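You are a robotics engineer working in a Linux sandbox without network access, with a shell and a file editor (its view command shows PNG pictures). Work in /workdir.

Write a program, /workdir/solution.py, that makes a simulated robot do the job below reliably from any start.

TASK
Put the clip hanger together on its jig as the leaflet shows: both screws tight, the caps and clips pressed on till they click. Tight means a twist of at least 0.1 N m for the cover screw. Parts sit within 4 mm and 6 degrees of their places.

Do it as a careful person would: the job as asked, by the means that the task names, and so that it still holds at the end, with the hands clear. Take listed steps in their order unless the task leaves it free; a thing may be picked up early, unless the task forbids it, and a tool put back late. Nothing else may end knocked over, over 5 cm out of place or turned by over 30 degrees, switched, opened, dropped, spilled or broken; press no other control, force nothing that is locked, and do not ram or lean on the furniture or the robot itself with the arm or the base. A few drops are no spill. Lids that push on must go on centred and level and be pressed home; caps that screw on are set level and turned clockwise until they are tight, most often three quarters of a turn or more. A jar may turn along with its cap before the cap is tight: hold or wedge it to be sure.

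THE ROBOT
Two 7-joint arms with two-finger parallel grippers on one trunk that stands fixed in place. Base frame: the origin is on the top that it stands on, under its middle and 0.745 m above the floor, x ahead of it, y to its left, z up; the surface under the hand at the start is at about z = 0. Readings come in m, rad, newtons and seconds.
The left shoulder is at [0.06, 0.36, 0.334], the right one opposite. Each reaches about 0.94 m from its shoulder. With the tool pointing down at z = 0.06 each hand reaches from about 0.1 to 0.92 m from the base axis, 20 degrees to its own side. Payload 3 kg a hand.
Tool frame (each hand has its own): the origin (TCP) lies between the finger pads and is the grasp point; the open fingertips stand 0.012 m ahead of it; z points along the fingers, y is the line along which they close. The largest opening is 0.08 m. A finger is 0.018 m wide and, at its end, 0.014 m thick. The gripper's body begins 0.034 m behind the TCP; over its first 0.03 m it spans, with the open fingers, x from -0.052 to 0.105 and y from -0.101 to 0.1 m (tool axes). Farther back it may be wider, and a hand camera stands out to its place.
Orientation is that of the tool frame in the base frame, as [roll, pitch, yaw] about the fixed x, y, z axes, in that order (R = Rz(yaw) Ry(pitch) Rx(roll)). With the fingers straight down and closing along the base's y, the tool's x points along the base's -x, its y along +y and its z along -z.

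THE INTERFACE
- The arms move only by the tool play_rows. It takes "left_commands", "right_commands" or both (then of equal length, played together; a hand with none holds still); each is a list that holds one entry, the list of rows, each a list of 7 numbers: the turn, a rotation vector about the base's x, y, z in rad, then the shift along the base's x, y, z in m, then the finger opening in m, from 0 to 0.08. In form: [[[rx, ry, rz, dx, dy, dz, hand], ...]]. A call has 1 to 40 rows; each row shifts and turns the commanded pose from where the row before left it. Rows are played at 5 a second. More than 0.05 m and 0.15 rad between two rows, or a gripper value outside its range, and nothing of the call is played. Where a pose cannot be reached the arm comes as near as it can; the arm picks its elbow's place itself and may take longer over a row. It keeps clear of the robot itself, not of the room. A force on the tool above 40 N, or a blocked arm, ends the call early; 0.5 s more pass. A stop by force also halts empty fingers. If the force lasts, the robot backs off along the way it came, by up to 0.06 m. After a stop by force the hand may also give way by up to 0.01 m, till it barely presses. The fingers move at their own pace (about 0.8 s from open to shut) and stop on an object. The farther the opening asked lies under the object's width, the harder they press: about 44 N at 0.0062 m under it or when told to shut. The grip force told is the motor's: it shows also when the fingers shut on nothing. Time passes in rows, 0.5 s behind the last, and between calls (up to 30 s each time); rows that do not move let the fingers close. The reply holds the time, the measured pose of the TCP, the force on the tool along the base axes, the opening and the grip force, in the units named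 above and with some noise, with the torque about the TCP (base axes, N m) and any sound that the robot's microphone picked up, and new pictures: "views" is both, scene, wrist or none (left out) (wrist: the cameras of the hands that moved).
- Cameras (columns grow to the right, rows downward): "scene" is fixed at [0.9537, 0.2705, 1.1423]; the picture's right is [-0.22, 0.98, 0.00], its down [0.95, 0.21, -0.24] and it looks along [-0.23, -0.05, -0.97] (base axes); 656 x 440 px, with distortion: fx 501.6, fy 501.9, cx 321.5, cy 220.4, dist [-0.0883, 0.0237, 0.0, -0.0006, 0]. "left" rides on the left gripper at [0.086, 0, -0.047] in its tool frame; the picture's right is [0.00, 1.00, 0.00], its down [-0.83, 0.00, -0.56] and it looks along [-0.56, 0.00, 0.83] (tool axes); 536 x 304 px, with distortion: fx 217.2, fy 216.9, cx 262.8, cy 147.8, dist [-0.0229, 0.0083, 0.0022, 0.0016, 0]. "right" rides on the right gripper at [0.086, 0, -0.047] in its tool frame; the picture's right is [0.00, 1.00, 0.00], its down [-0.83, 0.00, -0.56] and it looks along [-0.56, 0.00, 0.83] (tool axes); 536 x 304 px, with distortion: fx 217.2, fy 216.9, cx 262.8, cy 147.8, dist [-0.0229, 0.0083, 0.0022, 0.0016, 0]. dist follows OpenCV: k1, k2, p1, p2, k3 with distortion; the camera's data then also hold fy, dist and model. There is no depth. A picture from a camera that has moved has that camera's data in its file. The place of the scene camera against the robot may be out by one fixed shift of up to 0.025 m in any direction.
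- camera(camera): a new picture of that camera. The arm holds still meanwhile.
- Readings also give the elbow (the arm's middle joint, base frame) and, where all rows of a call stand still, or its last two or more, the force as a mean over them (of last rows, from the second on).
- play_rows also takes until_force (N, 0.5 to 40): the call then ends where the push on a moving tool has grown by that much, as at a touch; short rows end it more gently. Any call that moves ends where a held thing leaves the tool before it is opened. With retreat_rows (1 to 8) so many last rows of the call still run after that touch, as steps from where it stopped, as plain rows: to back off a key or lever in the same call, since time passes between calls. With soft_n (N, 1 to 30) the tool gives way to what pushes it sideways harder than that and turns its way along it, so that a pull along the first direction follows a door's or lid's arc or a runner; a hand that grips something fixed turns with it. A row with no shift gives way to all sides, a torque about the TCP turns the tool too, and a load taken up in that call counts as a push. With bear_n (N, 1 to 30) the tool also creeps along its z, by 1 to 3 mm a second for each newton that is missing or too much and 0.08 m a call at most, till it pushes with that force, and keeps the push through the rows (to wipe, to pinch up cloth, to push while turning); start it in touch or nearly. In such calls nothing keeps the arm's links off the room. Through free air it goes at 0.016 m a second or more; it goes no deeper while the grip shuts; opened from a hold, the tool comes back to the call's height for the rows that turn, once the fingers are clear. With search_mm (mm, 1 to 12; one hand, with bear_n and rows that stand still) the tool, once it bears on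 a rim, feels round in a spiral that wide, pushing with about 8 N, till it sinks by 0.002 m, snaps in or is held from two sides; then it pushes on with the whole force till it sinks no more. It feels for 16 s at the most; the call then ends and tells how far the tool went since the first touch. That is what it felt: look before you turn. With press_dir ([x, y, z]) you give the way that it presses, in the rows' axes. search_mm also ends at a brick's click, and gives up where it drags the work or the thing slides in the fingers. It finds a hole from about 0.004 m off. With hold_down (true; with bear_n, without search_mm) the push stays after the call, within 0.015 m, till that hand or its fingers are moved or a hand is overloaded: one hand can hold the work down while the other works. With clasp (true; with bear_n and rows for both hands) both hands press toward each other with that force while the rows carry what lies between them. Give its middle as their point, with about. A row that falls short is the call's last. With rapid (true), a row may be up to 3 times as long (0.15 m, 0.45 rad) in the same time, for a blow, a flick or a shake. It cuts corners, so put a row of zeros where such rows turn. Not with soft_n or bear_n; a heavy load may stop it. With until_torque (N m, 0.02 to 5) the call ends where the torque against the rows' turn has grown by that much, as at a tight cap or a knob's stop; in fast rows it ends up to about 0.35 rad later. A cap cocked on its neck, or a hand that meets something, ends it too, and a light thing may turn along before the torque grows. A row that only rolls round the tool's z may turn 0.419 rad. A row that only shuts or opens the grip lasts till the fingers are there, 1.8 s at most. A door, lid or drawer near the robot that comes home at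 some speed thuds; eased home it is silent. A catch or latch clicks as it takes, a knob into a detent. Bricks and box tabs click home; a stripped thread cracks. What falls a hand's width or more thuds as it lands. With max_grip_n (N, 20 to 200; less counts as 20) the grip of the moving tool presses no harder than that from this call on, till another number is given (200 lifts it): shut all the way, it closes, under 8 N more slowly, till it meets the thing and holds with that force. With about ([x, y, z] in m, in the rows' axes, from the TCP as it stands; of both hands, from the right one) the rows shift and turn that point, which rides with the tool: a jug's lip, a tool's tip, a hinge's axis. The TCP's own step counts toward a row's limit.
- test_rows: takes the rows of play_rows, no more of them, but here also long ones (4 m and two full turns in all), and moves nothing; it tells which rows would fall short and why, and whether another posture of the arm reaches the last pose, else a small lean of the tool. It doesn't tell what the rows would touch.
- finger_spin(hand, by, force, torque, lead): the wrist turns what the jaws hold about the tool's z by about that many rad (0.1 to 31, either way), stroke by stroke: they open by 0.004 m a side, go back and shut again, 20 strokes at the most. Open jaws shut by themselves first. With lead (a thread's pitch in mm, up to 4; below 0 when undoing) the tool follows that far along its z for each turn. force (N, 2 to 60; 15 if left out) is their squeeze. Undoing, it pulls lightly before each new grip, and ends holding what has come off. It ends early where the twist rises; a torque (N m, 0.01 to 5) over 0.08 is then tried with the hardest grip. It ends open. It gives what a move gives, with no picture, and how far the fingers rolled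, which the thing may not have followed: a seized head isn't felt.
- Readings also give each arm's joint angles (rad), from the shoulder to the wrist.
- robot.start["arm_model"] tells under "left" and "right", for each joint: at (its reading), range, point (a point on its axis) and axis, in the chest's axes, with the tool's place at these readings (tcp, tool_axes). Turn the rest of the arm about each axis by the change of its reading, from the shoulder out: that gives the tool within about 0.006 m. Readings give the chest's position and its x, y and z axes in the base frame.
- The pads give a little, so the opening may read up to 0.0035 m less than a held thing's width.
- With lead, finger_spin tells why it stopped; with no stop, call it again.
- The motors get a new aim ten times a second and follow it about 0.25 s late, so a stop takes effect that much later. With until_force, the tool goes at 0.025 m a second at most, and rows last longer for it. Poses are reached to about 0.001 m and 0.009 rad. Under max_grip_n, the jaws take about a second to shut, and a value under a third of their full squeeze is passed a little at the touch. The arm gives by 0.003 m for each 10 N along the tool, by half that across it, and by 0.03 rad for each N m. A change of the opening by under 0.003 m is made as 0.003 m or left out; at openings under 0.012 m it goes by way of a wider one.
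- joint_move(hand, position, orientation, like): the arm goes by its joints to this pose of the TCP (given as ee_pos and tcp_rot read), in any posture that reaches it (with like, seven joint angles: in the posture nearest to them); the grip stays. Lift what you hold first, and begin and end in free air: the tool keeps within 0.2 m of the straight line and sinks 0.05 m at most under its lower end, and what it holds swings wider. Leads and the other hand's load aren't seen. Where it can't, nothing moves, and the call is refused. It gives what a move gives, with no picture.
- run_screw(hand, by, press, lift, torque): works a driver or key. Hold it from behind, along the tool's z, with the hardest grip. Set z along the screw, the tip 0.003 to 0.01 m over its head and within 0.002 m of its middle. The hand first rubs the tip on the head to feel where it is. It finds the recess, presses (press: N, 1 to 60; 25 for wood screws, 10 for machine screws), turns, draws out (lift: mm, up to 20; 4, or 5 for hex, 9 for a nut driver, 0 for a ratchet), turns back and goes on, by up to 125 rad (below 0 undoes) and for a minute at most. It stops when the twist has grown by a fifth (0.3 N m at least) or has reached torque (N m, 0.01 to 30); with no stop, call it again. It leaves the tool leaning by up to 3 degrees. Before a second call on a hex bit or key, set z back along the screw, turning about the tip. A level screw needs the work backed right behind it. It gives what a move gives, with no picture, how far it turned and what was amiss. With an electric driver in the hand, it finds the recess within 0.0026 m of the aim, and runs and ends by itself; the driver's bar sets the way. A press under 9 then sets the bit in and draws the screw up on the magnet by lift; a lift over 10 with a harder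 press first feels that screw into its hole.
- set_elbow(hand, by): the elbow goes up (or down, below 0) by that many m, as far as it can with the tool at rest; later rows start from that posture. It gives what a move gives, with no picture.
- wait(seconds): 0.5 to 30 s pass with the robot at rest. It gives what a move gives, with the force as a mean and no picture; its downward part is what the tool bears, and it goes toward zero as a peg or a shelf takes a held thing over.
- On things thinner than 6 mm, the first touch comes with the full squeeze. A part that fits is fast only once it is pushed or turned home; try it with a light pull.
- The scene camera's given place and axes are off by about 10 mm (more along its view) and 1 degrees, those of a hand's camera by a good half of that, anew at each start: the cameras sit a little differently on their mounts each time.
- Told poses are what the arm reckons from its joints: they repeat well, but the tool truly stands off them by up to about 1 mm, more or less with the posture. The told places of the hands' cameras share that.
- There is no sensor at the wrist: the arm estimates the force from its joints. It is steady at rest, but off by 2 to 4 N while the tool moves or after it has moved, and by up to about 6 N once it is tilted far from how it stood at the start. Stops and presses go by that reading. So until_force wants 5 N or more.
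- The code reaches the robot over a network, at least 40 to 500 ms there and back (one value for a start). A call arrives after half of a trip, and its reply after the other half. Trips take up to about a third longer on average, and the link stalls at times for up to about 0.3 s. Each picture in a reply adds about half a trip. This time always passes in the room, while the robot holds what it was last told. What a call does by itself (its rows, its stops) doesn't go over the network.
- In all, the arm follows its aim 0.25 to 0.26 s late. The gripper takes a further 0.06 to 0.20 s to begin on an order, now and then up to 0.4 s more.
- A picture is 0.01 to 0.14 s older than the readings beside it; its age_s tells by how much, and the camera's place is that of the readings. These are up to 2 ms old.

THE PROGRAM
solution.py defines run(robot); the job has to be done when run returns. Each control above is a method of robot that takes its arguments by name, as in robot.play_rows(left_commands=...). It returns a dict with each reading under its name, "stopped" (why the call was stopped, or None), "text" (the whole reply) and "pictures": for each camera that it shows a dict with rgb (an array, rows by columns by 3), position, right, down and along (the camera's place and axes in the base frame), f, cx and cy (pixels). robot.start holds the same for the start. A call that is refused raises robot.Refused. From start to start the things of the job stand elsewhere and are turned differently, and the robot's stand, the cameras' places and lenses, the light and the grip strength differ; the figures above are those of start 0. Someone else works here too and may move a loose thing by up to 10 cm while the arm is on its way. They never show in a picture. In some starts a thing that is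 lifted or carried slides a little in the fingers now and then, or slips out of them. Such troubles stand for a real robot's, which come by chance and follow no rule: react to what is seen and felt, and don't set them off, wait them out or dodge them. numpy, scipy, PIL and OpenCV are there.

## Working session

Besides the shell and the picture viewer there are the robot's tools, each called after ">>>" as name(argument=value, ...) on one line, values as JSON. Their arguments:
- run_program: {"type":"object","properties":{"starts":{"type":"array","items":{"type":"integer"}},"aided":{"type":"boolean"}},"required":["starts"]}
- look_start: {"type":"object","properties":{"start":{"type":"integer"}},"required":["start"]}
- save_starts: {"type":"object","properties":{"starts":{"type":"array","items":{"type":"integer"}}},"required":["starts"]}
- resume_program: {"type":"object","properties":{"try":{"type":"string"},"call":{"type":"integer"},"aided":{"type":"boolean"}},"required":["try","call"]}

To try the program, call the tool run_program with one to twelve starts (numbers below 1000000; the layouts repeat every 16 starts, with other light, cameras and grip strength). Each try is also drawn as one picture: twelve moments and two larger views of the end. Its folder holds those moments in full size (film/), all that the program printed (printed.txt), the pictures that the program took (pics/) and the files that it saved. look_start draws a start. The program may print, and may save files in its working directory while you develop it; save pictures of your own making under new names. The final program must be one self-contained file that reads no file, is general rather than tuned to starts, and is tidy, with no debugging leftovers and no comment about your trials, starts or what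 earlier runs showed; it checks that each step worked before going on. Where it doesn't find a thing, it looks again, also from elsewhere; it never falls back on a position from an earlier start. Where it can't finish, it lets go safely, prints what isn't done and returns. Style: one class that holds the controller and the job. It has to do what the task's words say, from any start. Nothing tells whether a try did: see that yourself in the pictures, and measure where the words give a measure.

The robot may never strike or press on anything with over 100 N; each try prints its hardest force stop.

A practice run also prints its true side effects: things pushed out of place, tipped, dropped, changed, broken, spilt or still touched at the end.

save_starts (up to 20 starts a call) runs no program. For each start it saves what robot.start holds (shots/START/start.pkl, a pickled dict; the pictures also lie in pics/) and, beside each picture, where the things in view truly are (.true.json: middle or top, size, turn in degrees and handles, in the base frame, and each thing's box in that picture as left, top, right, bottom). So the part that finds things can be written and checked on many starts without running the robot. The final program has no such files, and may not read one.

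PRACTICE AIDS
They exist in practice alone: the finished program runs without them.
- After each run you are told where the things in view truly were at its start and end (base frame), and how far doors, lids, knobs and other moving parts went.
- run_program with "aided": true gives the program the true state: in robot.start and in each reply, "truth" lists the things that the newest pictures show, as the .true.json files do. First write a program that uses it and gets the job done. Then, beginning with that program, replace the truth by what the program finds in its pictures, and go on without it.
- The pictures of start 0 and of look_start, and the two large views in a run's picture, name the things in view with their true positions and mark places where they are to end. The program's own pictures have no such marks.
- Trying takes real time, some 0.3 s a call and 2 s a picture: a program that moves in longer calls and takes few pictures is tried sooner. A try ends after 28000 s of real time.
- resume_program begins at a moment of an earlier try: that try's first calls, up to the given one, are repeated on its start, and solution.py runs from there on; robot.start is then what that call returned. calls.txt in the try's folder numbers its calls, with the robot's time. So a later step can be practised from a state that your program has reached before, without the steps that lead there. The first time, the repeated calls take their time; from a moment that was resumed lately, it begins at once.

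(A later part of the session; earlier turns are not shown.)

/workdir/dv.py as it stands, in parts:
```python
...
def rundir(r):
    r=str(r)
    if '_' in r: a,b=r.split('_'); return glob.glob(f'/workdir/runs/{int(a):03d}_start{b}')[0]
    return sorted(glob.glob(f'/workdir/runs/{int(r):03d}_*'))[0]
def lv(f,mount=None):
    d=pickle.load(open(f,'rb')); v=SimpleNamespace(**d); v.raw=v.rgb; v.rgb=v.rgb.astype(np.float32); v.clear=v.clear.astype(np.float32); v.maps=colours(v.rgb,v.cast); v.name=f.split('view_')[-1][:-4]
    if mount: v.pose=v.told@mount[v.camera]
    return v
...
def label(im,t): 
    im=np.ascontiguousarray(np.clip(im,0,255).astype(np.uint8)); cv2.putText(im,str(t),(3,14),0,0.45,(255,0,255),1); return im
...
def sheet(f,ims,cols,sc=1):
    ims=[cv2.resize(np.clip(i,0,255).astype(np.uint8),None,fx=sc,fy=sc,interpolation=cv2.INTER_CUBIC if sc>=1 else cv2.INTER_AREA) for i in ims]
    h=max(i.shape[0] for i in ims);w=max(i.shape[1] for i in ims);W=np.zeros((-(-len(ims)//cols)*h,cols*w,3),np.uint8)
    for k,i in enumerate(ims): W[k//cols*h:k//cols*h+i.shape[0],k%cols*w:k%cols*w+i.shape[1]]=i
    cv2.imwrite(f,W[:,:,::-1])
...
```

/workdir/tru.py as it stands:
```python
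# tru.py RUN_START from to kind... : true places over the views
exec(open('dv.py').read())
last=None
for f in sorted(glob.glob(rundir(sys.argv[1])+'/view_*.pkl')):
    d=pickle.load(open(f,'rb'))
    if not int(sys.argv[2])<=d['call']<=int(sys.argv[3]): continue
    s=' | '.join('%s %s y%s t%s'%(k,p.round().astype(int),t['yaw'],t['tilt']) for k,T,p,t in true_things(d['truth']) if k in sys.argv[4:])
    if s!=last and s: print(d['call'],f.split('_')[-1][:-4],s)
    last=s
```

```bash
cd /workdir && python3 tru.py 80_381 755 1051 bar cover cap clip 2>/dev/null | cut -c1-230; grep -E "^\s+#" runs/080_start381/log.txt | awk -F'[# ]+' '$2>=775 && $2<=803' | grep -E "press|lower|feel|letgo" | sed 's/ q[-0-9./]*//' | cut -c1-110; cat > t61.py <<'E'
exec(open('dv.py').read())
vs=[lv(f) for f in sorted(glob.glob(rundir('80_381')+'/view_*.pkl'))[-14:]]
vs=[v for v in vs if v.call>=760]
print([(v.name,v.call) for v in vs])
sheet('v/a.png',[label(v.raw.copy(),'%s %d'%(v.name,v.call)) for v in vs if 'review' in v.name or 'inspect' in v.name][-6:],3,1)
E
python3 t61.py
```

```text
764 inspect cover [665 170  32] y90.0 t0 | bar [738 170  38] y90.0 t1 | cap [726   4  50] y172.0 t0 | clip [763 575   7] y49.0 t0 | cap [724 336  50] y157.0 t0 | clip [672 672   7] y24.0 t0
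779 aimat cover [665 170  32] y90.0 t0 | bar [738 170  38] y90.0 t1 | cap [726   4  50] y172.0 t0 | clip [763 575   7] y49.0 t0 | cap [724 336  50] y157.0 t0 | clip [760 256  72] y90.0 t1
781 aimat cover [665 170  32] y90.0 t0 | bar [738 170  38] y90.0 t1 | cap [726   4  50] y172.0 t0 | clip [763 575   7] y49.0 t0 | cap [724 336  50] y157.0 t0 | clip [761 256  53] y90.0 t1
804 review cover [664 170  33] y90.0 t0 | bar [736 169  38] y90.0 t7 | cap [725   3  52] y171.0 t5 | clip [763 575   7] y49.0 t0 | cap [724 336  52] y158.0 t5 | clip [762 254  37] y89.0 t7
819 aimat cover [664 170  33] y90.0 t0 | bar [736 169  38] y90.0 t7 | cap [725   3  52] y171.0 t5 | clip [759  84  74] y90.0 t0 | cap [724 336  52] y158.0 t5 | clip [762 254  37] y89.0 t7
821 aimat cover [664 170  33] y90.0 t0 | bar [736 169  38] y90.0 t7 | cap [725   3  52] y171.0 t5 | clip [760  83  55] y90.0 t0 | cap [724 336  52] y158.0 t5 | clip [762 254  37] y89.0 t7
856 review cover [665 170  33] y90.0 t0 | bar [737 169  38] y90.0 t7 | cap [724   3  52] y172.0 t5 | clip [762  84  38] y90.0 t10 | cap [725 336  52] y158.0 t5 | clip [763 254  37] y89.0 t7
894 inspect cover [665 170  32] y90.0 t0 | bar [737 169  38] y90.0 t7 | cap [725   3  52] y172.0 t5 | clip [763  84  38] y90.0 t10 | cap [726 336  52] y158.0 t5 | clip [763 254  37] y89.0 t7
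922 aimat cover [664 170  33] y90.0 t0 | bar [735 170  47] y90.0 t7 | cap [725   5  69] y172.0 t7 | clip [759  83  72] y90.0 t1 | cap [724 336  52] y158.0 t6 | clip [761 254  41] y89.0 t7
924 aimat cover [664 170  33] y90.0 t0 | bar [735 170  47] y90.0 t9 | cap [725   6  69] y172.0 t9 | clip [760  84  55] y90.0 t1 | cap [724 336  53] y157.0 t6 | clip [761 255  40] y89.0 t9
952 review cover [665 170  33] y90.0 t0 | bar [737 171  38] y90.0 t7 | cap [733   7  53] y166.0 t33 | clip [762  86  37] y91.0 t7 | cap [724 336  52] y156.0 t5 | clip [762 256  37] y89.0 t7
   #784 1767s lower l  until_f=7.00 (761.7 253.3 50.0 y-90.5 t0.2) w63.0 F [-0.  0.  2.] row 14 (left hand): T
   #786 1785s feel l  bear_n=10.00 search_=3.00 press_d=[0 0 -1] (761.2 252.8 49.9 y-90.6 t0.8) w63.0 F [8. 6.
   #787 1786s press l   (761.0 252.8 49.9 y-90.5 t0.8) w63.0 F [8. 7. 4.]  
   #788 1787s press l   (761.0 252.8 49.7 y-90.6 t0.8) w63.0 F [8. 6. 7.]  
   #789 1788s press l   (761.1 252.8 49.6 y-90.6 t0.8) w63.0 F [ 6.  6. 10.]  
   #790 1790s press l   (761.0 252.8 49.6 y-90.6 t0.8) w63.0 F [ 8.  6. 10.]  
   #791 1791s press l   (761.0 252.7 49.6 y-90.6 t0.8) w63.0 F [ 7.  6. 12.]  
   #792 1792s press l   (761.0 252.7 49.5 y-90.6 t0.8) w63.0 F [ 6.  6. 14.]  
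   #793 1793s press l   (760.9 252.7 49.4 y-90.6 t0.5) w63.0 F [ 8.  6. 15.]  
   #794 1794s press l   (760.8 252.6 48.6 y-90.5 t0.4) w62.7 F [11.  6. 15.]  
   #795 1795s press l   (760.8 252.6 48.4 y-90.5 t0.3) w62.7 F [10.  7. 17.]  
   #796 1796s press l   (761.0 252.5 48.0 y-90.5 t0.3) w62.7 F [10.  7. 19.]  
   #797 1797s press l   (761.8 252.8 46.5 y-90.6 t0.5) w62.7 F [14.  7. 17.]  {'heard': 'snap, pop, pop'}
   #798 1799s press l   (761.8 252.8 46.6 y-90.6 t0.5) w62.7 F [5. 6. 5.]  
   #800 1802s letgo l   (756.8 249.2 71.6 y-91.0 t1.1) w68.8 F [-1. -1. -1.]  
[('105_aimat', 781), ('106_review', 804), ('107_inspect', 808), ('108_pick', 812), ('109_aimat', 819), ('110_aimat', 821), ('111_review', 856), ('112_inspect', 894), ('113_walkround', 900), ('114_walkround', 909), ('115_pick', 915), ('116_aimat', 922), ('117_aimat', 924), ('118_review', 952)]
```

View /workdir/v/a.png

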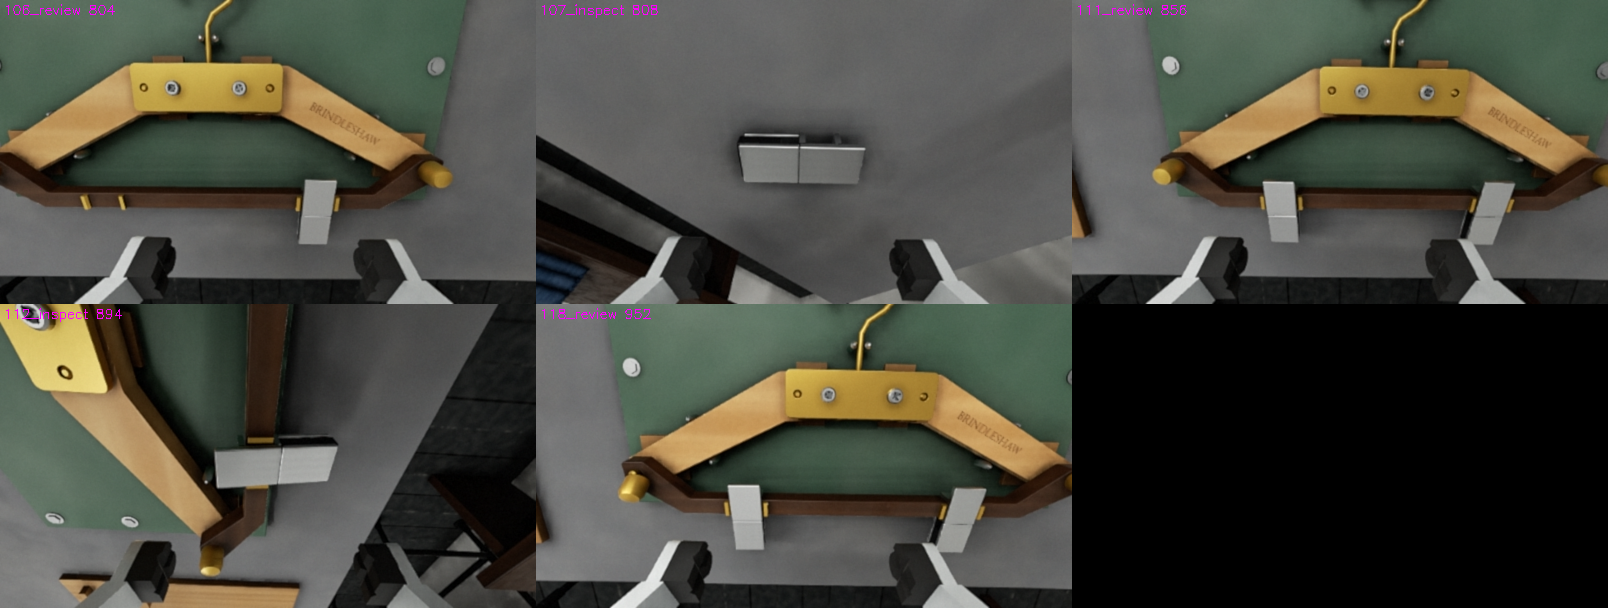

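```bash
cd /workdir && grep -l "^snap_on.*clip" runs/0[5-8]*/log.txt | wc -l; grep "heard.*pop" runs/0[5-8]*/log.txt | sed 's/ q[-0-9./]*//; s/runs.//; s/.log.txt: *//; s/_start/_/' | cut -c1-150; grep -E "^touch left|^touch right|^is_home" runs/080_start381/log.txt | tail -9 | cut -c1-120; echo; cat > t65.py <<'E'
import re,glob,numpy as np
H=[]
for f in sorted(glob.glob('/workdir/runs/0[6-8]*/log.txt')):
    last=None
    for l in open(f):
        if l.startswith('touch'): last=float(l.split('-> ')[1].split()[0]); z=l.split('[')[1].split(']')[0].split()[-1]
        if l.startswith('is_home'): H.append((last,'True' in l,f[14:26],z))
for ok in (True,False):
    h=np.array([x[0] for x in H if x[1]==ok]); print(ok,len(h),np.percentile(h,[0,1,5,25,50,75,95,99,100]).round(2))
print([x for x in H if x[1] and not -.2<x[0]<1.1]); print(set(x[3] for x in H))
E
python3 t65.py
```

```text
74
055_255#710 1680s setfingers l   (723.5 3.6 55.4 y-30.4 t0.1) w20.8 F [ 1. -1. -1.]  {'heard': 'pop'}
055_255#796 1824s press l   (762.1 81.4 47.6 y89.8 t0.5) w62.6 F [10.  3. 20.]  {'heard': 'snap, pop'}
079_368#726 1681s setfingers r   (727.7 6.2 54.2 y30.2 t0.6) w20.9 F [-1.  0.  0.]  {'heard': 'pop'}
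079_368#1025 2172s press l   (761.9 84.3 45.8 y-90.1 t0.5) w62.7 F [11.  0. 25.]  {'heard': 'snap, pop, pop'}
080_381#797 1797s press l   (761.8 252.8 46.5 y-90.6 t0.5) w62.7 F [14.  7. 17.]  {'heard': 'snap, pop, pop'}
080_393#926 2218s press l   (512.1 -65.5 46.9 y-90.2 t0.5) w62.6 F [13. -2. 20.]  {'heard': 'snap, pop, pop'}
touch left [748.4  83.9  46. ] 0 -> 1.60 
touch left [727.9   2.8  57.5] 0 -> 5.10 
is_home cap(727.9 2.8 42.0 y-60.0 t0.0) -> True 
touch left [725.6 336.8  57.5] 0 -> 2.90 
is_home cap(725.6 336.8 42.0 y180.0 t0.0) -> False 
touch left [727.9   2.8  57.5] 0 -> 1.00 
is_home cap(727.9 2.8 42.0 y-60.0 t0.0) -> True 
touch left [725.6 336.8  57.5] 0 -> 1.10 
is_home cap(725.6 336.8 42.0 y180.0 t0.0) -> True 

True 222 [0.   0.4  0.6  1.   1.3  1.48 1.89 2.2  5.1 ]
False 6 [1.6  1.61 1.65 1.9  2.35 2.8  3.2  3.28 3.3 ]
[(1.1, True, '065_start249', '57.5'), (1.7, True, '069_start291', '57.5'), (1.7, True, '069_start291', '57.5'), (1.7, True, '069_start291', '57.5'), (1.7, True, '069_start291', '57.5'), (1.3, True, '069_start292', '57.5'), (1.4, True, '069_start292', '57.5'), (1.1, True, '069_start292', '57.5'), (1.3, True, '069_start292', '57.5'), (1.3, True, '069_start293', '57.5'), (1.3, True, '069_start293', '57.5'), (1.4, True, '069_start293', '57.5'), (1.3, True, '069_start293', '57.5'), (1.2, True, '069_start295', '57.5'), (1.3, True, '069_start295', '57.5'), (1.2, True, '069_start295', '57.5'), (1.3, True, '069_start298', '57.5'), (1.1, True, '069_start298', '57.5'), (1.2, True, '069_start298', '57.5'), (1.3, True, '069_start298', '57.5'), (1.8, True, '069_start299', '57.5'), (1.8, True, '069_start299', '57.5'), (1.8, True, '069_start299', '57.5'), (1.4, True, '069_start299', '57.5'), (1.3, True, '069_start300', '57.5'), (1.4, True, '069_start300',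 '57.5'), (1.4, True, '069_start300', '57.5'), (1.6, True, '069_start300', '57.5'), (1.6, True, '069_start302', '57.5'), (1.6, True, '069_start302', '57.5'), (1.4, True, '069_start302', '57.5'), (1.6, True, '069_start302', '57.5'), (1.6, True, '069_start313', '57.5'), (1.8, True, '069_start313', '57.5'), (1.5, True, '070_start297', '57.5'), (1.5, True, '070_start297', '57.5'), (1.2, True, '070_start297', '57.5'), (1.2, True, '070_start297', '57.5'), (1.7, True, '071_start304', '57.5'), (1.4, True, '071_start304', '57.5'), (1.8, True, '071_start304', '57.5'), (1.7, True, '071_start304', '57.5'), (1.7, True, '071_start305', '57.5'), (1.6, True, '071_start305', '57.5'), (1.6, True, '071_start305', '57.5'), (1.8, True, '071_start305', '57.5'), (1.5, True, '071_start307', '57.5'), (1.4, True, '071_start307', '57.5'), (1.5, True, '071_start307', '57.5'), (1.5, True, '071_start307', '57.5'), (1.1, True, '071_start308', '57.5'), (1.3, True, '071_start308', '57.5'), (1.1, True, '071_start308', '57.5'), (1.3, True, '071_start308', '57.5'), (1.4, True, '071_start309', '57.5'), (1.5, True, '071_start309', '57.5'), (1.5, True, '071_start309', '57.5'), (1.6, True, '071_start309', '57.5'), (1.1, True, '071_start310', '57.5'), (1.4, True, '071_start312', '57.5'), (1.6, True, '071_start312', '57.5'), (1.6, True, '071_start312', '57.5'), (1.7, True, '071_start312', '57.5'), (1.2, True, '071_start314', '57.5'), (1.2, True, '071_start314', '57.5'), (1.2, True, '071_start314', '57.5'), (1.1, True, '071_start314', '57.5'), (1.2, True, '071_start329', '57.5'), (1.1, True, '071_start329', '57.5'), (1.1, True, '071_start329', '57.5'), (1.1, True, '071_start329', '57.5'), (1.2, True, '077_start316', '57.5'), (1.1, True, '077_start318', '57.5'), (1.9, True, '077_start321', '57.5'), (1.9, True, '077_start321',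 '57.5'), (1.4, True, '077_start322', '57.5'), (1.5, True, '077_start322', '57.5'), (1.1, True, '077_start323', '57.5'), (1.1, True, '077_start323', '57.5'), (1.4, True, '077_start325', '57.5'), (1.2, True, '077_start325', '57.5'), (1.3, True, '077_start325', '57.5'), (1.1, True, '077_start325', '57.5'), (1.4, True, '077_start326', '57.5'), (1.4, True, '077_start326', '57.5'), (1.3, True, '077_start326', '57.5'), (1.5, True, '077_start326', '57.5'), (1.8, True, '078_start352', '57.5'), (1.9, True, '078_start352', '57.5'), (2.0, True, '078_start352', '57.5'), (1.8, True, '078_start352', '57.5'), (1.1, True, '078_start353', '57.5'), (1.1, True, '078_start353', '57.5'), (2.1, True, '078_start354', '57.5'), (2.2, True, '078_start354', '57.5'), (1.7, True, '078_start355', '57.5'), (1.9, True, '078_start355', '57.5'), (1.2, True, '078_start357', '57.5'), (1.2, True, '078_start358', '57.5'), (1.2, True, '078_start358', '57.5'), (2.2, True, '078_start359', '57.5'), (1.9, True, '078_start359', '57.5'), (2.2, True, '078_start359', '57.5'), (2.0, True, '078_start359', '57.5'), (1.2, True, '078_start361', '57.5'), (1.3, True, '078_start361', '57.5'), (1.3, True, '078_start363', '57.5'), (1.3, True, '078_start363', '57.5'), (1.3, True, '079_start364', '57.5'), (1.3, True, '079_start364', '57.5'), (1.5, True, '079_start366', '57.5'), (1.5, True, '079_start366', '57.5'), (1.6, True, '079_start366', '57.5'), (1.6, True, '079_start366', '57.5'), (1.2, True, '079_start367', '57.5'), (1.4, True, '079_start367', '57.5'), (1.5, True, '079_start367', '57.5'), (1.3, True, '079_start367', '57.5'), (1.3, True, '079_start369', '57.5'), (1.2, True, '079_start369', '57.5'), (1.2, True, '079_start369', '57.5'), (1.3, True, '079_start369', '57.5'), (1.4, True, '079_start372', '57.5'), (1.3, True, '079_start372',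 '57.5'), (1.2, True, '079_start372', '57.5'), (1.5, True, '079_start372', '57.5'), (1.4, True, '079_start377', '57.5'), (1.4, True, '079_start377', '57.5'), (1.2, True, '080_start378', '57.5'), (1.2, True, '080_start378', '57.5'), (1.3, True, '080_start378', '57.5'), (1.1, True, '080_start378', '57.5'), (1.2, True, '080_start379', '57.5'), (1.4, True, '080_start379', '57.5'), (1.5, True, '080_start379', '57.5'), (1.3, True, '080_start379', '57.5'), (1.2, True, '080_start380', '57.5'), (1.3, True, '080_start381', '57.5'), (1.3, True, '080_start381', '57.5'), (5.1, True, '080_start381', '57.5'), (1.1, True, '080_start381', '57.5'), (1.3, True, '080_start382', '57.5'), (1.6, True, '080_start382', '57.5'), (1.3, True, '080_start382', '57.5'), (1.2, True, '080_start382', '57.5'), (1.1, True, '080_start383', '57.5'), (1.2, True, '080_start383', '57.5'), (1.4, True, '080_start384', '57.5'), (1.2, True, '080_start384', '57.5'), (1.2, True, '080_start384', '57.5'), (1.4, True, '080_start384', '57.5'), (1.1, True, '080_start386', '57.5'), (1.4, True, '080_start386', '57.5'), (1.2, True, '080_start386', '57.5'), (1.3, True, '080_start386', '57.5'), (1.1, True, '080_start387', '57.5'), (1.3, True, '080_start388', '57.5'), (1.2, True, '080_start388', '57.5'), (1.2, True, '080_start388', '57.5'), (1.1, True, '080_start388', '57.5'), (1.4, True, '080_start393', '57.5'), (1.3, True, '080_start393', '57.5'), (1.4, True, '080_start393', '57.5'), (1.3, True, '080_start393', '57.5')]
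{'57.5'}
```

```bash
cd /workdir && sed -n 1,121p src/d_vision.py; sed -n 200,262p src/d_vision.py
```

```text
RED = np.float32([1, 0, 0])
YELLOW = np.float32([0.7, 0.7, -1.4])
TINTS = {"bar": np.float32([2, -2, 0])}


def colours(rgb, cast):
    """Maps from 0 to 1 of the work's colours in a picture with this colour cast."""
    rgb = cv2.GaussianBlur(rgb, (0, 0), 0.7) + 4
    warm = np.log(rgb[..., 0] / rgb[..., 1]) - cast[0]
    yellow = np.log(rgb[..., 1] / rgb[..., 2]) - cast[1]
    light = rgb.mean(2)
    warm = np.maximum(warm, 0.19 * ramp(rgb[..., 0], 240, 255) * ramp(yellow, 0.15, 0.3) - (rgb[..., 0] < 240))
    brass = ramp(yellow - 2 * warm + ramp(rgb[..., 1], 220, 245), 0.12, 0.26) * ramp(warm, -0.1, -0.04)
    brass *= ramp(yellow, 0.2, 0.35) * ramp(light, 25, 40)
    brown = ramp(1.2 * warm - yellow, -0.06, 0.03)
    wood = np.float32(ramp(warm, 0.04, 0.11) * ramp(yellow, 0.14, 0.26) * ramp(light, 25, 45) * (1 - brown))
    maps = {"green": ramp(-warm, 0.08, 0.16) * ramp(yellow, 0.03, 0.1) * ramp(light, 15, 25),
            "wood": wood * (1 - brass),
            "brass": brass,
            "wire": cv2.morphologyEx(wood, cv2.MORPH_TOPHAT, np.ones((7, 7))),
            "brown": brown * ramp(warm, 0.1, 0.22) * ramp(-warm, -0.8, -0.65),
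            "red": ramp(warm - yellow, 0.3, 0.45) * ramp(light, 15, 25),
            "print": ramp(-warm, 0.0, 0.06) * ramp(yellow, 0.04, 0.1),
            "grey": ramp(-np.hypot(warm, yellow), -0.16, -0.08)}
    return {name: np.float32(image) for name, image in maps.items()}


def cast_of(rgb):
    """The colour cast of a picture, from its greyest pixels."""
    rgb = cv2.blur(rgb, (3, 3)).reshape(-1, 3) + 4
    chroma = -np.diff(np.log(rgb[(rgb.mean(1) > 55) & (rgb.mean(1) < 200)]))
    cast = np.zeros(2)
    for reach in (0.22, 0.12, 0.06):
        cast = np.median(chroma[norm(chroma - cast, axis=1) < reach], axis=0)
    return cast


def masked(view, things, margin):
    """The view without the pixels that show these things, or lie within about margin mm of them."""
    clear = view.clear.copy()
    for thing in things:
        distance = norm(apply(thing.pose, thing.model.middle) - view.pose[:3, 3])
        grown = min(int(2 * margin * view.matrix[0, 0] / distance), 60)
        for prism in thing.model.prisms:
            hull = shadow(view, apply(thing.pose, prism))
            cv2.fillConvexPoly(clear, hull, 0)
            cv2.polylines(clear, [hull], True, 0, grown + 1)
    return SimpleNamespace(**{**vars(view), "clear": clear})


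def plane(centre, reach, cell, z):
    """A square grid of points on the level plane at height z; x grows with the column and y with the row."""
    steps = np.arange(-reach, reach + cell, cell)
    return np.stack(np.broadcast_arrays(centre[0] + steps[None], centre[1] + steps[:, None], z), -1)


def match(layers, grid, yaws):
    """Slides and turns templates over maps on a grid, in pairs of map and template; returns the best score and pose."""
    trials = []
    for yaw in yaws:
        scores = 0
        for flat, template in layers:
            turn = cv2.getRotationMatrix2D(((len(template) - 1) / 2,) * 2, -yaw, 1)
            scores += cv2.filter2D(flat, -1, cv2.warpAffine(template, turn, template.shape), borderType=cv2.BORDER_CONSTANT)
        _, score, _, (column, row) = cv2.minMaxLoc(scores)
        trials.append((score, frame(*grid[row, column, :2], 0, yaw)))
    return best_of(trials)


def stencil(outlines, cell, band=6.0, slack=2.0):
    """A template that is positive inside the outlines and negative in a band around them; a perfect fit gives 1."""
    fine = cell / 3
    half = 3 * int((max(norm(outline, axis=1).max() for outline in outlines) + slack + band) / cell + 2) + 1
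    inside = np.zeros((2 * half + 1,) * 2, np.uint8)
    for outline in outlines:
        cv2.fillPoly(inside, [np.round((np.array(outline) / fine + half) * 16).astype(np.int32)], 1, shift=4)
    away = ndimage.distance_transform_edt(1 - inside) * fine
    around = (away > slack) & (away <= slack + band)
    weights = np.float32(0.5 * inside / inside.sum() - 0.5 * around / around.sum())
    return 9 * cv2.resize(weights, None, fx=1 / 3, fy=1 / 3, interpolation=cv2.INTER_AREA)


def evidence(view, kind):
    return np.minimum(sum(view.maps[colour] for colour in MODELS[kind].colours), 1)


def mosaic(views, images, grid):
    """The images laid out on the grid; where they overlap, the one that looks straight down counts most."""
    total, weights = 0, 1e-9
    for view, image in zip(views, images):
        pixels = project(view, grid)
        steepness = (view.pose[2, 3] / norm(grid - view.pose[:3, 3], axis=2)) ** 8
        weight = np.float32(steepness * (sample(view.clear, pixels) > 0.99))
        total, weights = total + weight * sample(image, pixels), weights + weight
    return np.float32(total / weights)


def gradient(image):
    return np.dstack([cv2.Scharr(np.float32(image), -1, *axis) / 32 for axis in ((1, 0), (0, 1))])


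def slopes(rgb, clear):
    """The direction in which a picture gets darker, fading out where it is nearly even."""
    field = -gradient(cv2.GaussianBlur(np.log(rgb[..., 2] + rgb[..., 0] + 20), (0, 0), 0.9))
    return np.float32(field / np.hypot(norm(field, axis=2), 0.04)[..., None] * clear[..., None])


def spot_colour(views, kind, centre, reach, floor, cell, yaws=None):
    """The likeliest pose of a part that lies at the height floor, by its colour, after its score."""
    part = MODELS[kind]
    images = [2 * evidence(view, kind) - 1 for view in views]
    grid = plane(centre, reach + part.size / 2, cell, floor)
    flat = np.minimum(*(mosaic(views, images, grid + (0, 0, z)) for z in part.levels))
    template = stencil([np.array(outline) - part.middle[:2] for outline in part.face], cell)
    if yaws is None:
        yaws = np.linspace(0, part.turn, int(part.turn * part.size / cell / 200) + 1, endpoint=False)
    score, pose = match([(flat, template)], grid, yaws)
    return score, pose @ shift(*-part.middle[:2], floor)

    return samples[[all(cv2.pointPolygonTest(hull, tuple(pixel), False) < 0 for hull in hulls) for pixel in beside]]


def flanks(view, part, pose):
    """Edge samples, in the part's frame, along both sides of its rods as the camera sees them."""
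    eye = apply(inv(pose), view.pose[:3, 3])
    samples = []
    for a, b, radius in part.rods:
        along = unit(np.subtract(b, a))
        for point in np.linspace(a, b, max(int(norm(np.subtract(b, a)) / 4), 2) + 2)[1:-1]:
            normal = unit(np.cross(along, point - eye))
            samples += [[*(point + side * radius * normal), *(side * normal), *along] for side in (-1, 1)]
    return np.array(samples)


def layers_of(view, kind, pose):
    """What fit needs to find a part in a view."""
    part = MODELS[kind]
    layers = [(view, view.rgb @ TINTS.get(kind, RED), part.edges)]
    return layers + [(view, view.rgb @ YELLOW, flanks(view, part, pose))] if part.rods else layers


def traced(view, edges, pose):
    """The pixels of edge samples, with the directions along the edge and outward across it."""
    pixels, ahead, outside = (project(view, apply(pose, edges[:, :3] + step))
                              for step in (0, 0.2 * edges[:, 6:], 0.2 * edges[:, 3:6]))
    along = unit(ahead - pixels)
    across = along[:, ::-1] * [1, -1]
    return pixels, along, across * np.sign(((outside - pixels) * across).sum(1))[:, None]


def search(views, edges, poses, reach, step):
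    """Tries the poses at level shifts up to reach; returns the one whose edges show best."""
    offsets = plane((0, 0), reach, step, 0).reshape(-1, 3)
    fields = [slopes(view.rgb, view.clear) for view in views]
    trials = []
    for pose in poses:
        scores = np.zeros(len(offsets))
        for view, field in zip(views, fields):
            pixels = project(view, apply(pose, edges[:, :3]) + offsets[:, None])
            scores += (sample(field, pixels) * traced(view, edges, pose)[2]).sum((1, 2))
        trials.append((scores.max(), shift(*offsets[scores.argmax()]) @ pose))
    return best_of(trials)[1]


def find_edges(view, image, edges, pose, reach):
    """Seeks each edge sample, bright inside and dark outside, within reach pixels along its normal.

    Returns the pixels found, the normals in the picture, the contrast and whether the sample is in sight.
    """
    pixels, along, across = traced(view, edges, pose)
    steps = np.arange(-reach - 0.75, reach + 0.76, 0.25)
    line = pixels[:, None] + steps[:, None] * across[:, None]
    profile = sum(sample(image, line + side * along[:, None], cv2.INTER_CUBIC) for side in (-0.7, 0, 0.7)) / 3
    fall = profile[:, :-4] - profile[:, 4:]
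    peaks = np.where((fall[:, 1:-1] >= fall[:, :-2]) & (fall[:, 1:-1] >= fall[:, 2:]), fall[:, 1:-1], 0)
    index = (peaks * (1 - 0.4 * (steps[3:-3] / reach) ** 2)).argmax(1)
    rows = np.arange(len(edges))
    before, top, after = (fall[rows, index + k] for k in range(3))
    offset = steps[3:-3][index] + np.clip(0.125 * (before - after) / np.minimum(before - 2 * top + after, -1e-6),
                                          -0.25, 0.25)
    seen = sample(view.clear, line).min(1) > 0.99
    return pixels + offset[:, None] * across, across, peaks[rows, index] * seen, seen
```

```bash
cd /workdir && sed -n 1,94p src/b_models.py; cat > t61.py <<'E'
exec(open('dv.py').read())
vs=[lv(f) for f in sorted(glob.glob(rundir('80_387')+'/view_*.pkl'))]
vs=[v for v in vs if 876<=v.call<=905]
sheet('v/a.png',[label(v.raw.copy(),'%s %d'%(v.name,v.call)) for v in vs][:6],3,1)
E
python3 t61.py
```

```text
# ---------------------------------------------------------------- the robot and the work

HANDS = ("left", "right")
OTHER = {"left": "right", "right": "left"}
DOWN = np.diag([-1.0, 1.0, -1.0, 1.0])
LENS = np.array([-86.0, 0.0, 47.0])
SIGHT = np.array([0.5624, 0.0, -0.8269])
TIP = 12.0
WIDE = 80.0
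STIFFNESS = 2.4
JOINT_MARGINS = [0.15, 0.15, 0.15, 0.03, 0.15, 0.15, 0.03]
SWING = np.linspace((0, -0.08, 0, 2.8, 0, 0.35, -0.8), (0, 0.27, 0.1, 2.63, -2.7, -0.22, 1.5), 9)
PARKS = {"left": frame(430, 620, 320), "right": frame(430, -480, 320)}
CORNER = np.array([-200.0, -900.0])
BODY = np.array([(x, y, z) for x in (-30, -10, 10, 30) for y in range(-102, 103, 12) for z in (34, 95)]
                + [(x, y, z) for x in (43, 55) for y in (-15, 0, 15) for z in (43, 83)]
                + [(x, y, z) for x in (-112, -101, -90, -78) for y in (-17, -6, 6, 17) for z in (50, 85)]
                + [(x, 0, 70) for x in (-66, -54, -42)]
                + [(x, y, z) for x, y in disc(0, 0, 110) for z in (100, 160)], float)
BALL = np.array([(x, y, z) for z in (0, -0.5, -0.8, -0.97) for x, y in disc(0, 0, 2 * np.sqrt(1 - z * z))])


def model(solids, edges=None, holds=(), colours=(), face=(), levels=(0, 0), turn=360, rods=()):
    """A thing's shape in its own frame.

    solids: convex prisms (outline, bottom, top); edges: what the cameras measure; holds: how it can be held;
    face: the outlines that have its colours from above, between the two levels; turn: its symmetry;
    rods: its round brass pieces (one end, the other end, radius).
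    """
    skin = [(*point, z) for outline, low, high in solids for z in (low, high)
            for a, b in zip(outline, np.roll(outline, -1, axis=0))
            for point in np.linspace(a, b, int(norm(b - a) / 10) + 1, endpoint=False)]
    low, high = np.min(skin, axis=0), np.max(skin, axis=0)
    prisms = [np.array([(x, y, z) for x, y in outline for z in (low, high)], float) for outline, low, high in solids]
    return SimpleNamespace(prisms=prisms, edges=edges, holds=sorted(holds, key=lambda hold: hold.cost), colours=colours,
                           face=face, levels=levels, turn=turn, rods=rods, skin=np.array(skin),
                           middle=(low + high) / 2, size=norm(high - low))


def leaning(lean, aside=0.0):
    """The pose of a leaning hand over the spot that its fingertips come down to."""
    return shift(z=4 * np.sin(np.radians(abs(lean)))) @ spin(y=lean) @ shift(aside - 5 * np.sign(lean), 0, TIP)


def grip(x, y, z, yaws, width, slack, cost=0.0, leans=(0, -10, 10, -20, 20, -30, 30), asides=(0,), play=2,
         rest=np.eye(4), base=np.eye(4), skews=((0, 0),)):
    """The holds at one place of the frame base, on a thing that rests so, with the fingertips at z or up to slack higher.

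    A hold has the hand's pose in the thing's frame, the opening that it comes with, the width that it finds, give or
    take play, the thing's pose in the hand then and the way that it is laid down. Skews are turns and shifts of the
    open fingers that the thing follows as they close. Upright holds that cost under 1 suit assembly.
    """
    holds = []
    for yaw, lean, aside, rise, spare, (turn, off) in product(yaws, leans, asides, {0, slack / 2, slack}, (14, 7), skews):
        spot = inv(rest) @ base @ frame(x, y, z, yaw)
        skewed = spot @ spin(z=turn) @ shift(y=off)
        hand = shift(z=rise) @ leaning(lean, aside)
        holds.append(SimpleNamespace(
            spot=skewed, pose=skewed @ hand, grasp=inv(spot @ hand), rest=rest, width=width, play=play,
            opening=min(width + spare + 0.65 * abs(turn) + 2 * abs(off), WIDE), suits=cost < 1 and not lean,
            cost=cost + abs(lean) / 10 + rise / 5 + 8 / spare + abs(turn) / 15 + abs(off) / 10))
    return holds


def righting(wrong, right, z, yaws, width, leans=(40, -25)):
    """The holds for a thing that rests the wrong way and has to be tipped over toward -x of its place.

    It counts as resting the right way in a hand that leans to the other side, so it tips as it is laid down.
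    """
    holds = []
    for turn, (before, after) in ((0, leans), (180, leans[::-1])):
        for hold in grip(0, 0, z, np.add(yaws, turn), width, 2, 1, (before,), play=3, rest=wrong):
            hold.grasp, hold.rest = inv(frame(0, 0, 3, turn) @ leaning(after)) @ right, right
            holds.append(hold)
    return holds


def tipped(angle, height):
    """The pose of a screw, a cap or a clip that is tipped toward +x and has its middle at this height."""
    return shift(z=height) @ spin(y=angle) @ shift(z=-7.5)


def is_toppled(kind, pose):
    return kind in ("cap", "clip") and tilt_of(pose) > 60


def screw_model():
    """A lying screw is moved in any grip; to stand it up, the leaning fingers take its head by their tips."""
    holds = grip(-2.3, 0, -0.9, [0], 11, 0, leans=(0,), rest=LYING, base=LYING @ shift(z=13) @ spin(y=-29))
    for x, yaws, width, cost in ((3, [0, 180], 11, 1), (1, [30, -30, 150, -150], 14, 2), (0, [90, -90], 17, 2),
                                 (0, [60, -60, 120, -120], 17, 2.5)):
        holds += grip(x, 0, 0.5, yaws, width, 2, cost, play=8, rest=LYING)
```

View /workdir/v/a.png

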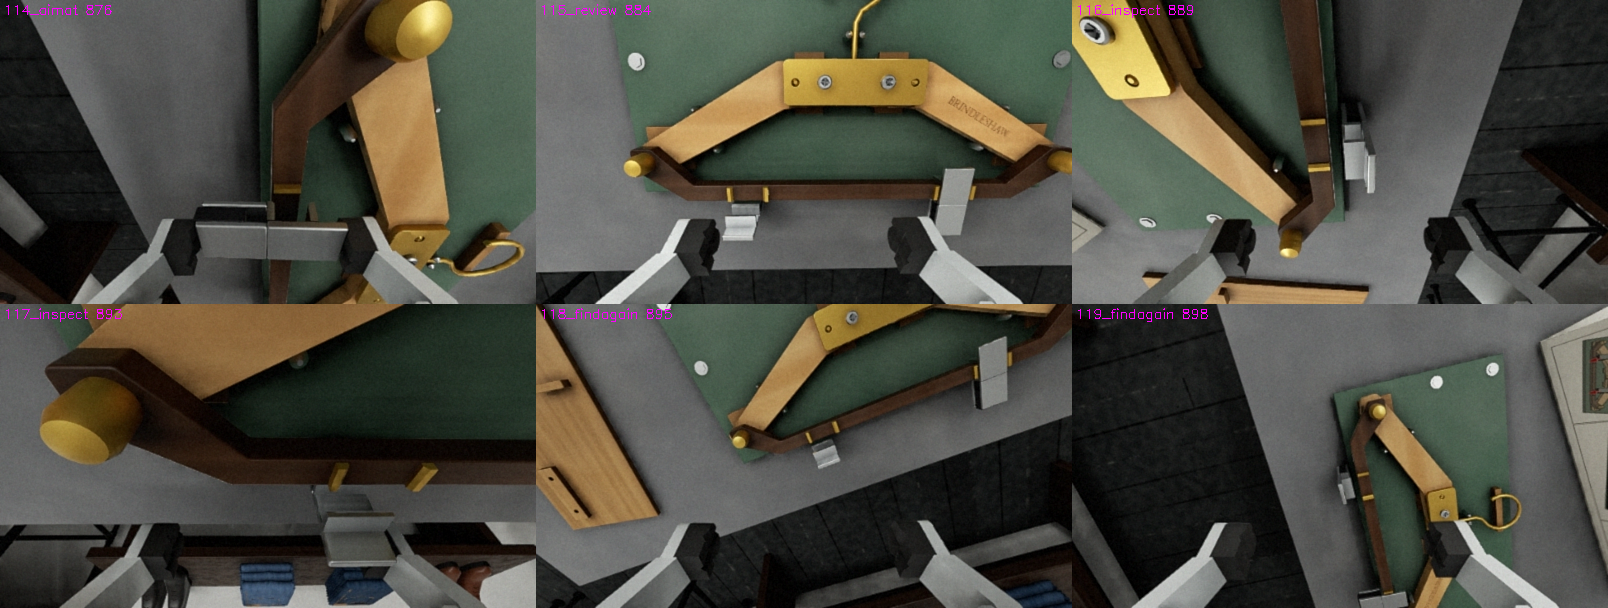

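```bash
cd /workdir && cat src/j_job.py && wc -l src/*
```

```text
    # ------------------------------------------------------------ the job

    def studs(self):
        """Where the studs of the hanger's arms stand, by the side that they are on."""
        return {side: apply(self.part(kind).pose, (side * STUD[0], STUD[1], 14))
                for side, kind in ((1, "right arm"), (-1, "left arm"))}

    def place_of(self, kind, side):
        """The pose in which a part comes to rest on the work, before it is screwed or pressed home."""
        if kind == "yoke":
            return self.jig.pose @ shift(z=PLATE_TOP)
        if kind == "cap":
            return shift(*self.studs()[side][:2], 44)
        if kind == "clip":
            return level(self.part("bar").pose) @ shift(side * 85, -27, 2)
        if kind == "bar":
            right, left = self.studs().values()
            return frame(*(right + left) / 2, np.degrees(np.arctan2(*(right - left)[1::-1])))
        yoke, facing = self.part("yoke").pose, yaw_of(self.jig.pose)
        middle = frame(*yoke[:2, 3], 0, facing + wrap(2 * (yaw_of(yoke) - facing)) / 2)
        return middle @ {"cover": shift(z=30), "screw": shift(side * 24, 0, 29.2)}.get(kind, shift(z=16))

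    def fit_part(self, kind, side, depth):
        """Takes a part, fits it and makes sure that it sits; if not, takes it again.

        A small part that slips out right over its seat may have dropped into place, so it is tried there first.
        """
        finish = {"screw": self.run_down, "cap": self.snap_on, "clip": self.snap_on}.get(kind, self.leave)
        for _ in range(7):
            place = self.place_of(kind, side)
            seats = [place @ spin(z=yaw) for yaw in range(0, 360, max(MODELS[kind].turn, 30))]
            with suppress(InterruptedError):
                hand, seat = self.take(kind, seats)
                thing, self.heard = self.held[hand].thing, ""
                try:
                    there = self.insert(hand, seat, depth)
                except InterruptedError:
                    there = thing.model.size < 100 and norm(gap(thing.pose, seat)[:2]) < 8
                if there and finish(hand, thing, seat):
                    return
                if self.held[hand]:
                    self.ferry(hand, seats)
        raise RuntimeError(f"the {kind} could not be fitted")

    def tighten_screws(self):
        for screw in self.work():
            if screw.kind == "screw":
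                self.tighten(self.nearest(screw.pose), screw)
        self.review(self.nearest(self.jig.pose), apply(self.jig.pose, (0, -60, 30)))

    def secure_caps(self):
        caps = [thing for thing in self.work() if thing.kind == "cap"]
        if not any(all([self.is_home(cap) for cap in caps]) for _ in range(4)):
            raise RuntimeError("a cap does not stay on")

    def withdraw(self, hand):
        """Lays down whatever the hand still holds and takes it away from the work."""
        with suppress(InterruptedError, RuntimeError):
            if self.held[hand]:
                self.ferry(hand, [self.jig.pose])
        with suppress(InterruptedError):
            if self.held[hand]:
                self.lower(hand, shift(z=-self.hand(hand)[2, 3]) @ self.hand(hand), 0)
                self.let_go(hand)
        self.park(hand)

    def assemble(self):
        """Goes through the leaflet's steps; a part is given by its kind, its side and the depth of its guides."""
        steps = [("yoke", self.fit_part, "yoke", 0, 5),
                 ("hook", self.fit_part, "hook", 0, 12),
                 ("right arm", self.fit_part, "right arm", 1, 19),
                 ("left arm", self.fit_part, "left arm", -1, 19),
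                 ("cover", self.fit_part, "cover", 0, 5),
                 ("right screw", self.fit_part, "screw", 1, 6),
                 ("left screw", self.fit_part, "screw", -1, 6),
                 ("tightening the screws", self.tighten_screws),
                 ("bar", self.fit_part, "bar", 0, 19),
                 ("right cap", self.fit_part, "cap", 1, 5),
                 ("left cap", self.fit_part, "cap", -1, 5),
                 ("pressing the caps home", self.secure_caps),
                 ("right clip", self.fit_part, "clip", 1, 10),
                 ("left clip", self.fit_part, "clip", -1, 10),
                 ("checking the caps", self.secure_caps)]
        try:
            self.prepare()
            while steps:
                _, step, *arguments = steps[0]
                step(*arguments)
                steps.pop(0)
        except Exception as error:
            print(f"Stopped: {error}. Not done: {', '.join(name for name, *_ in steps)}.")
        else:
            print("The clip hanger is put together.")
        for hand in HANDS:
            with suppress(self.robot.Refused):
                self.withdraw(hand)


def run(robot):
    Assembler(robot).assemble()
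   133 src/a_geometry.py
   241 src/b_models.py
    45 src/c_camera.py
   476 src/d_vision.py
   192 src/e_robot.py
   138 src/f_plan.py
   148 src/g_survey.py
   301 src/h_pick.py
   240 src/i_fit.py
   101 src/j_job.py
  2015 total
```

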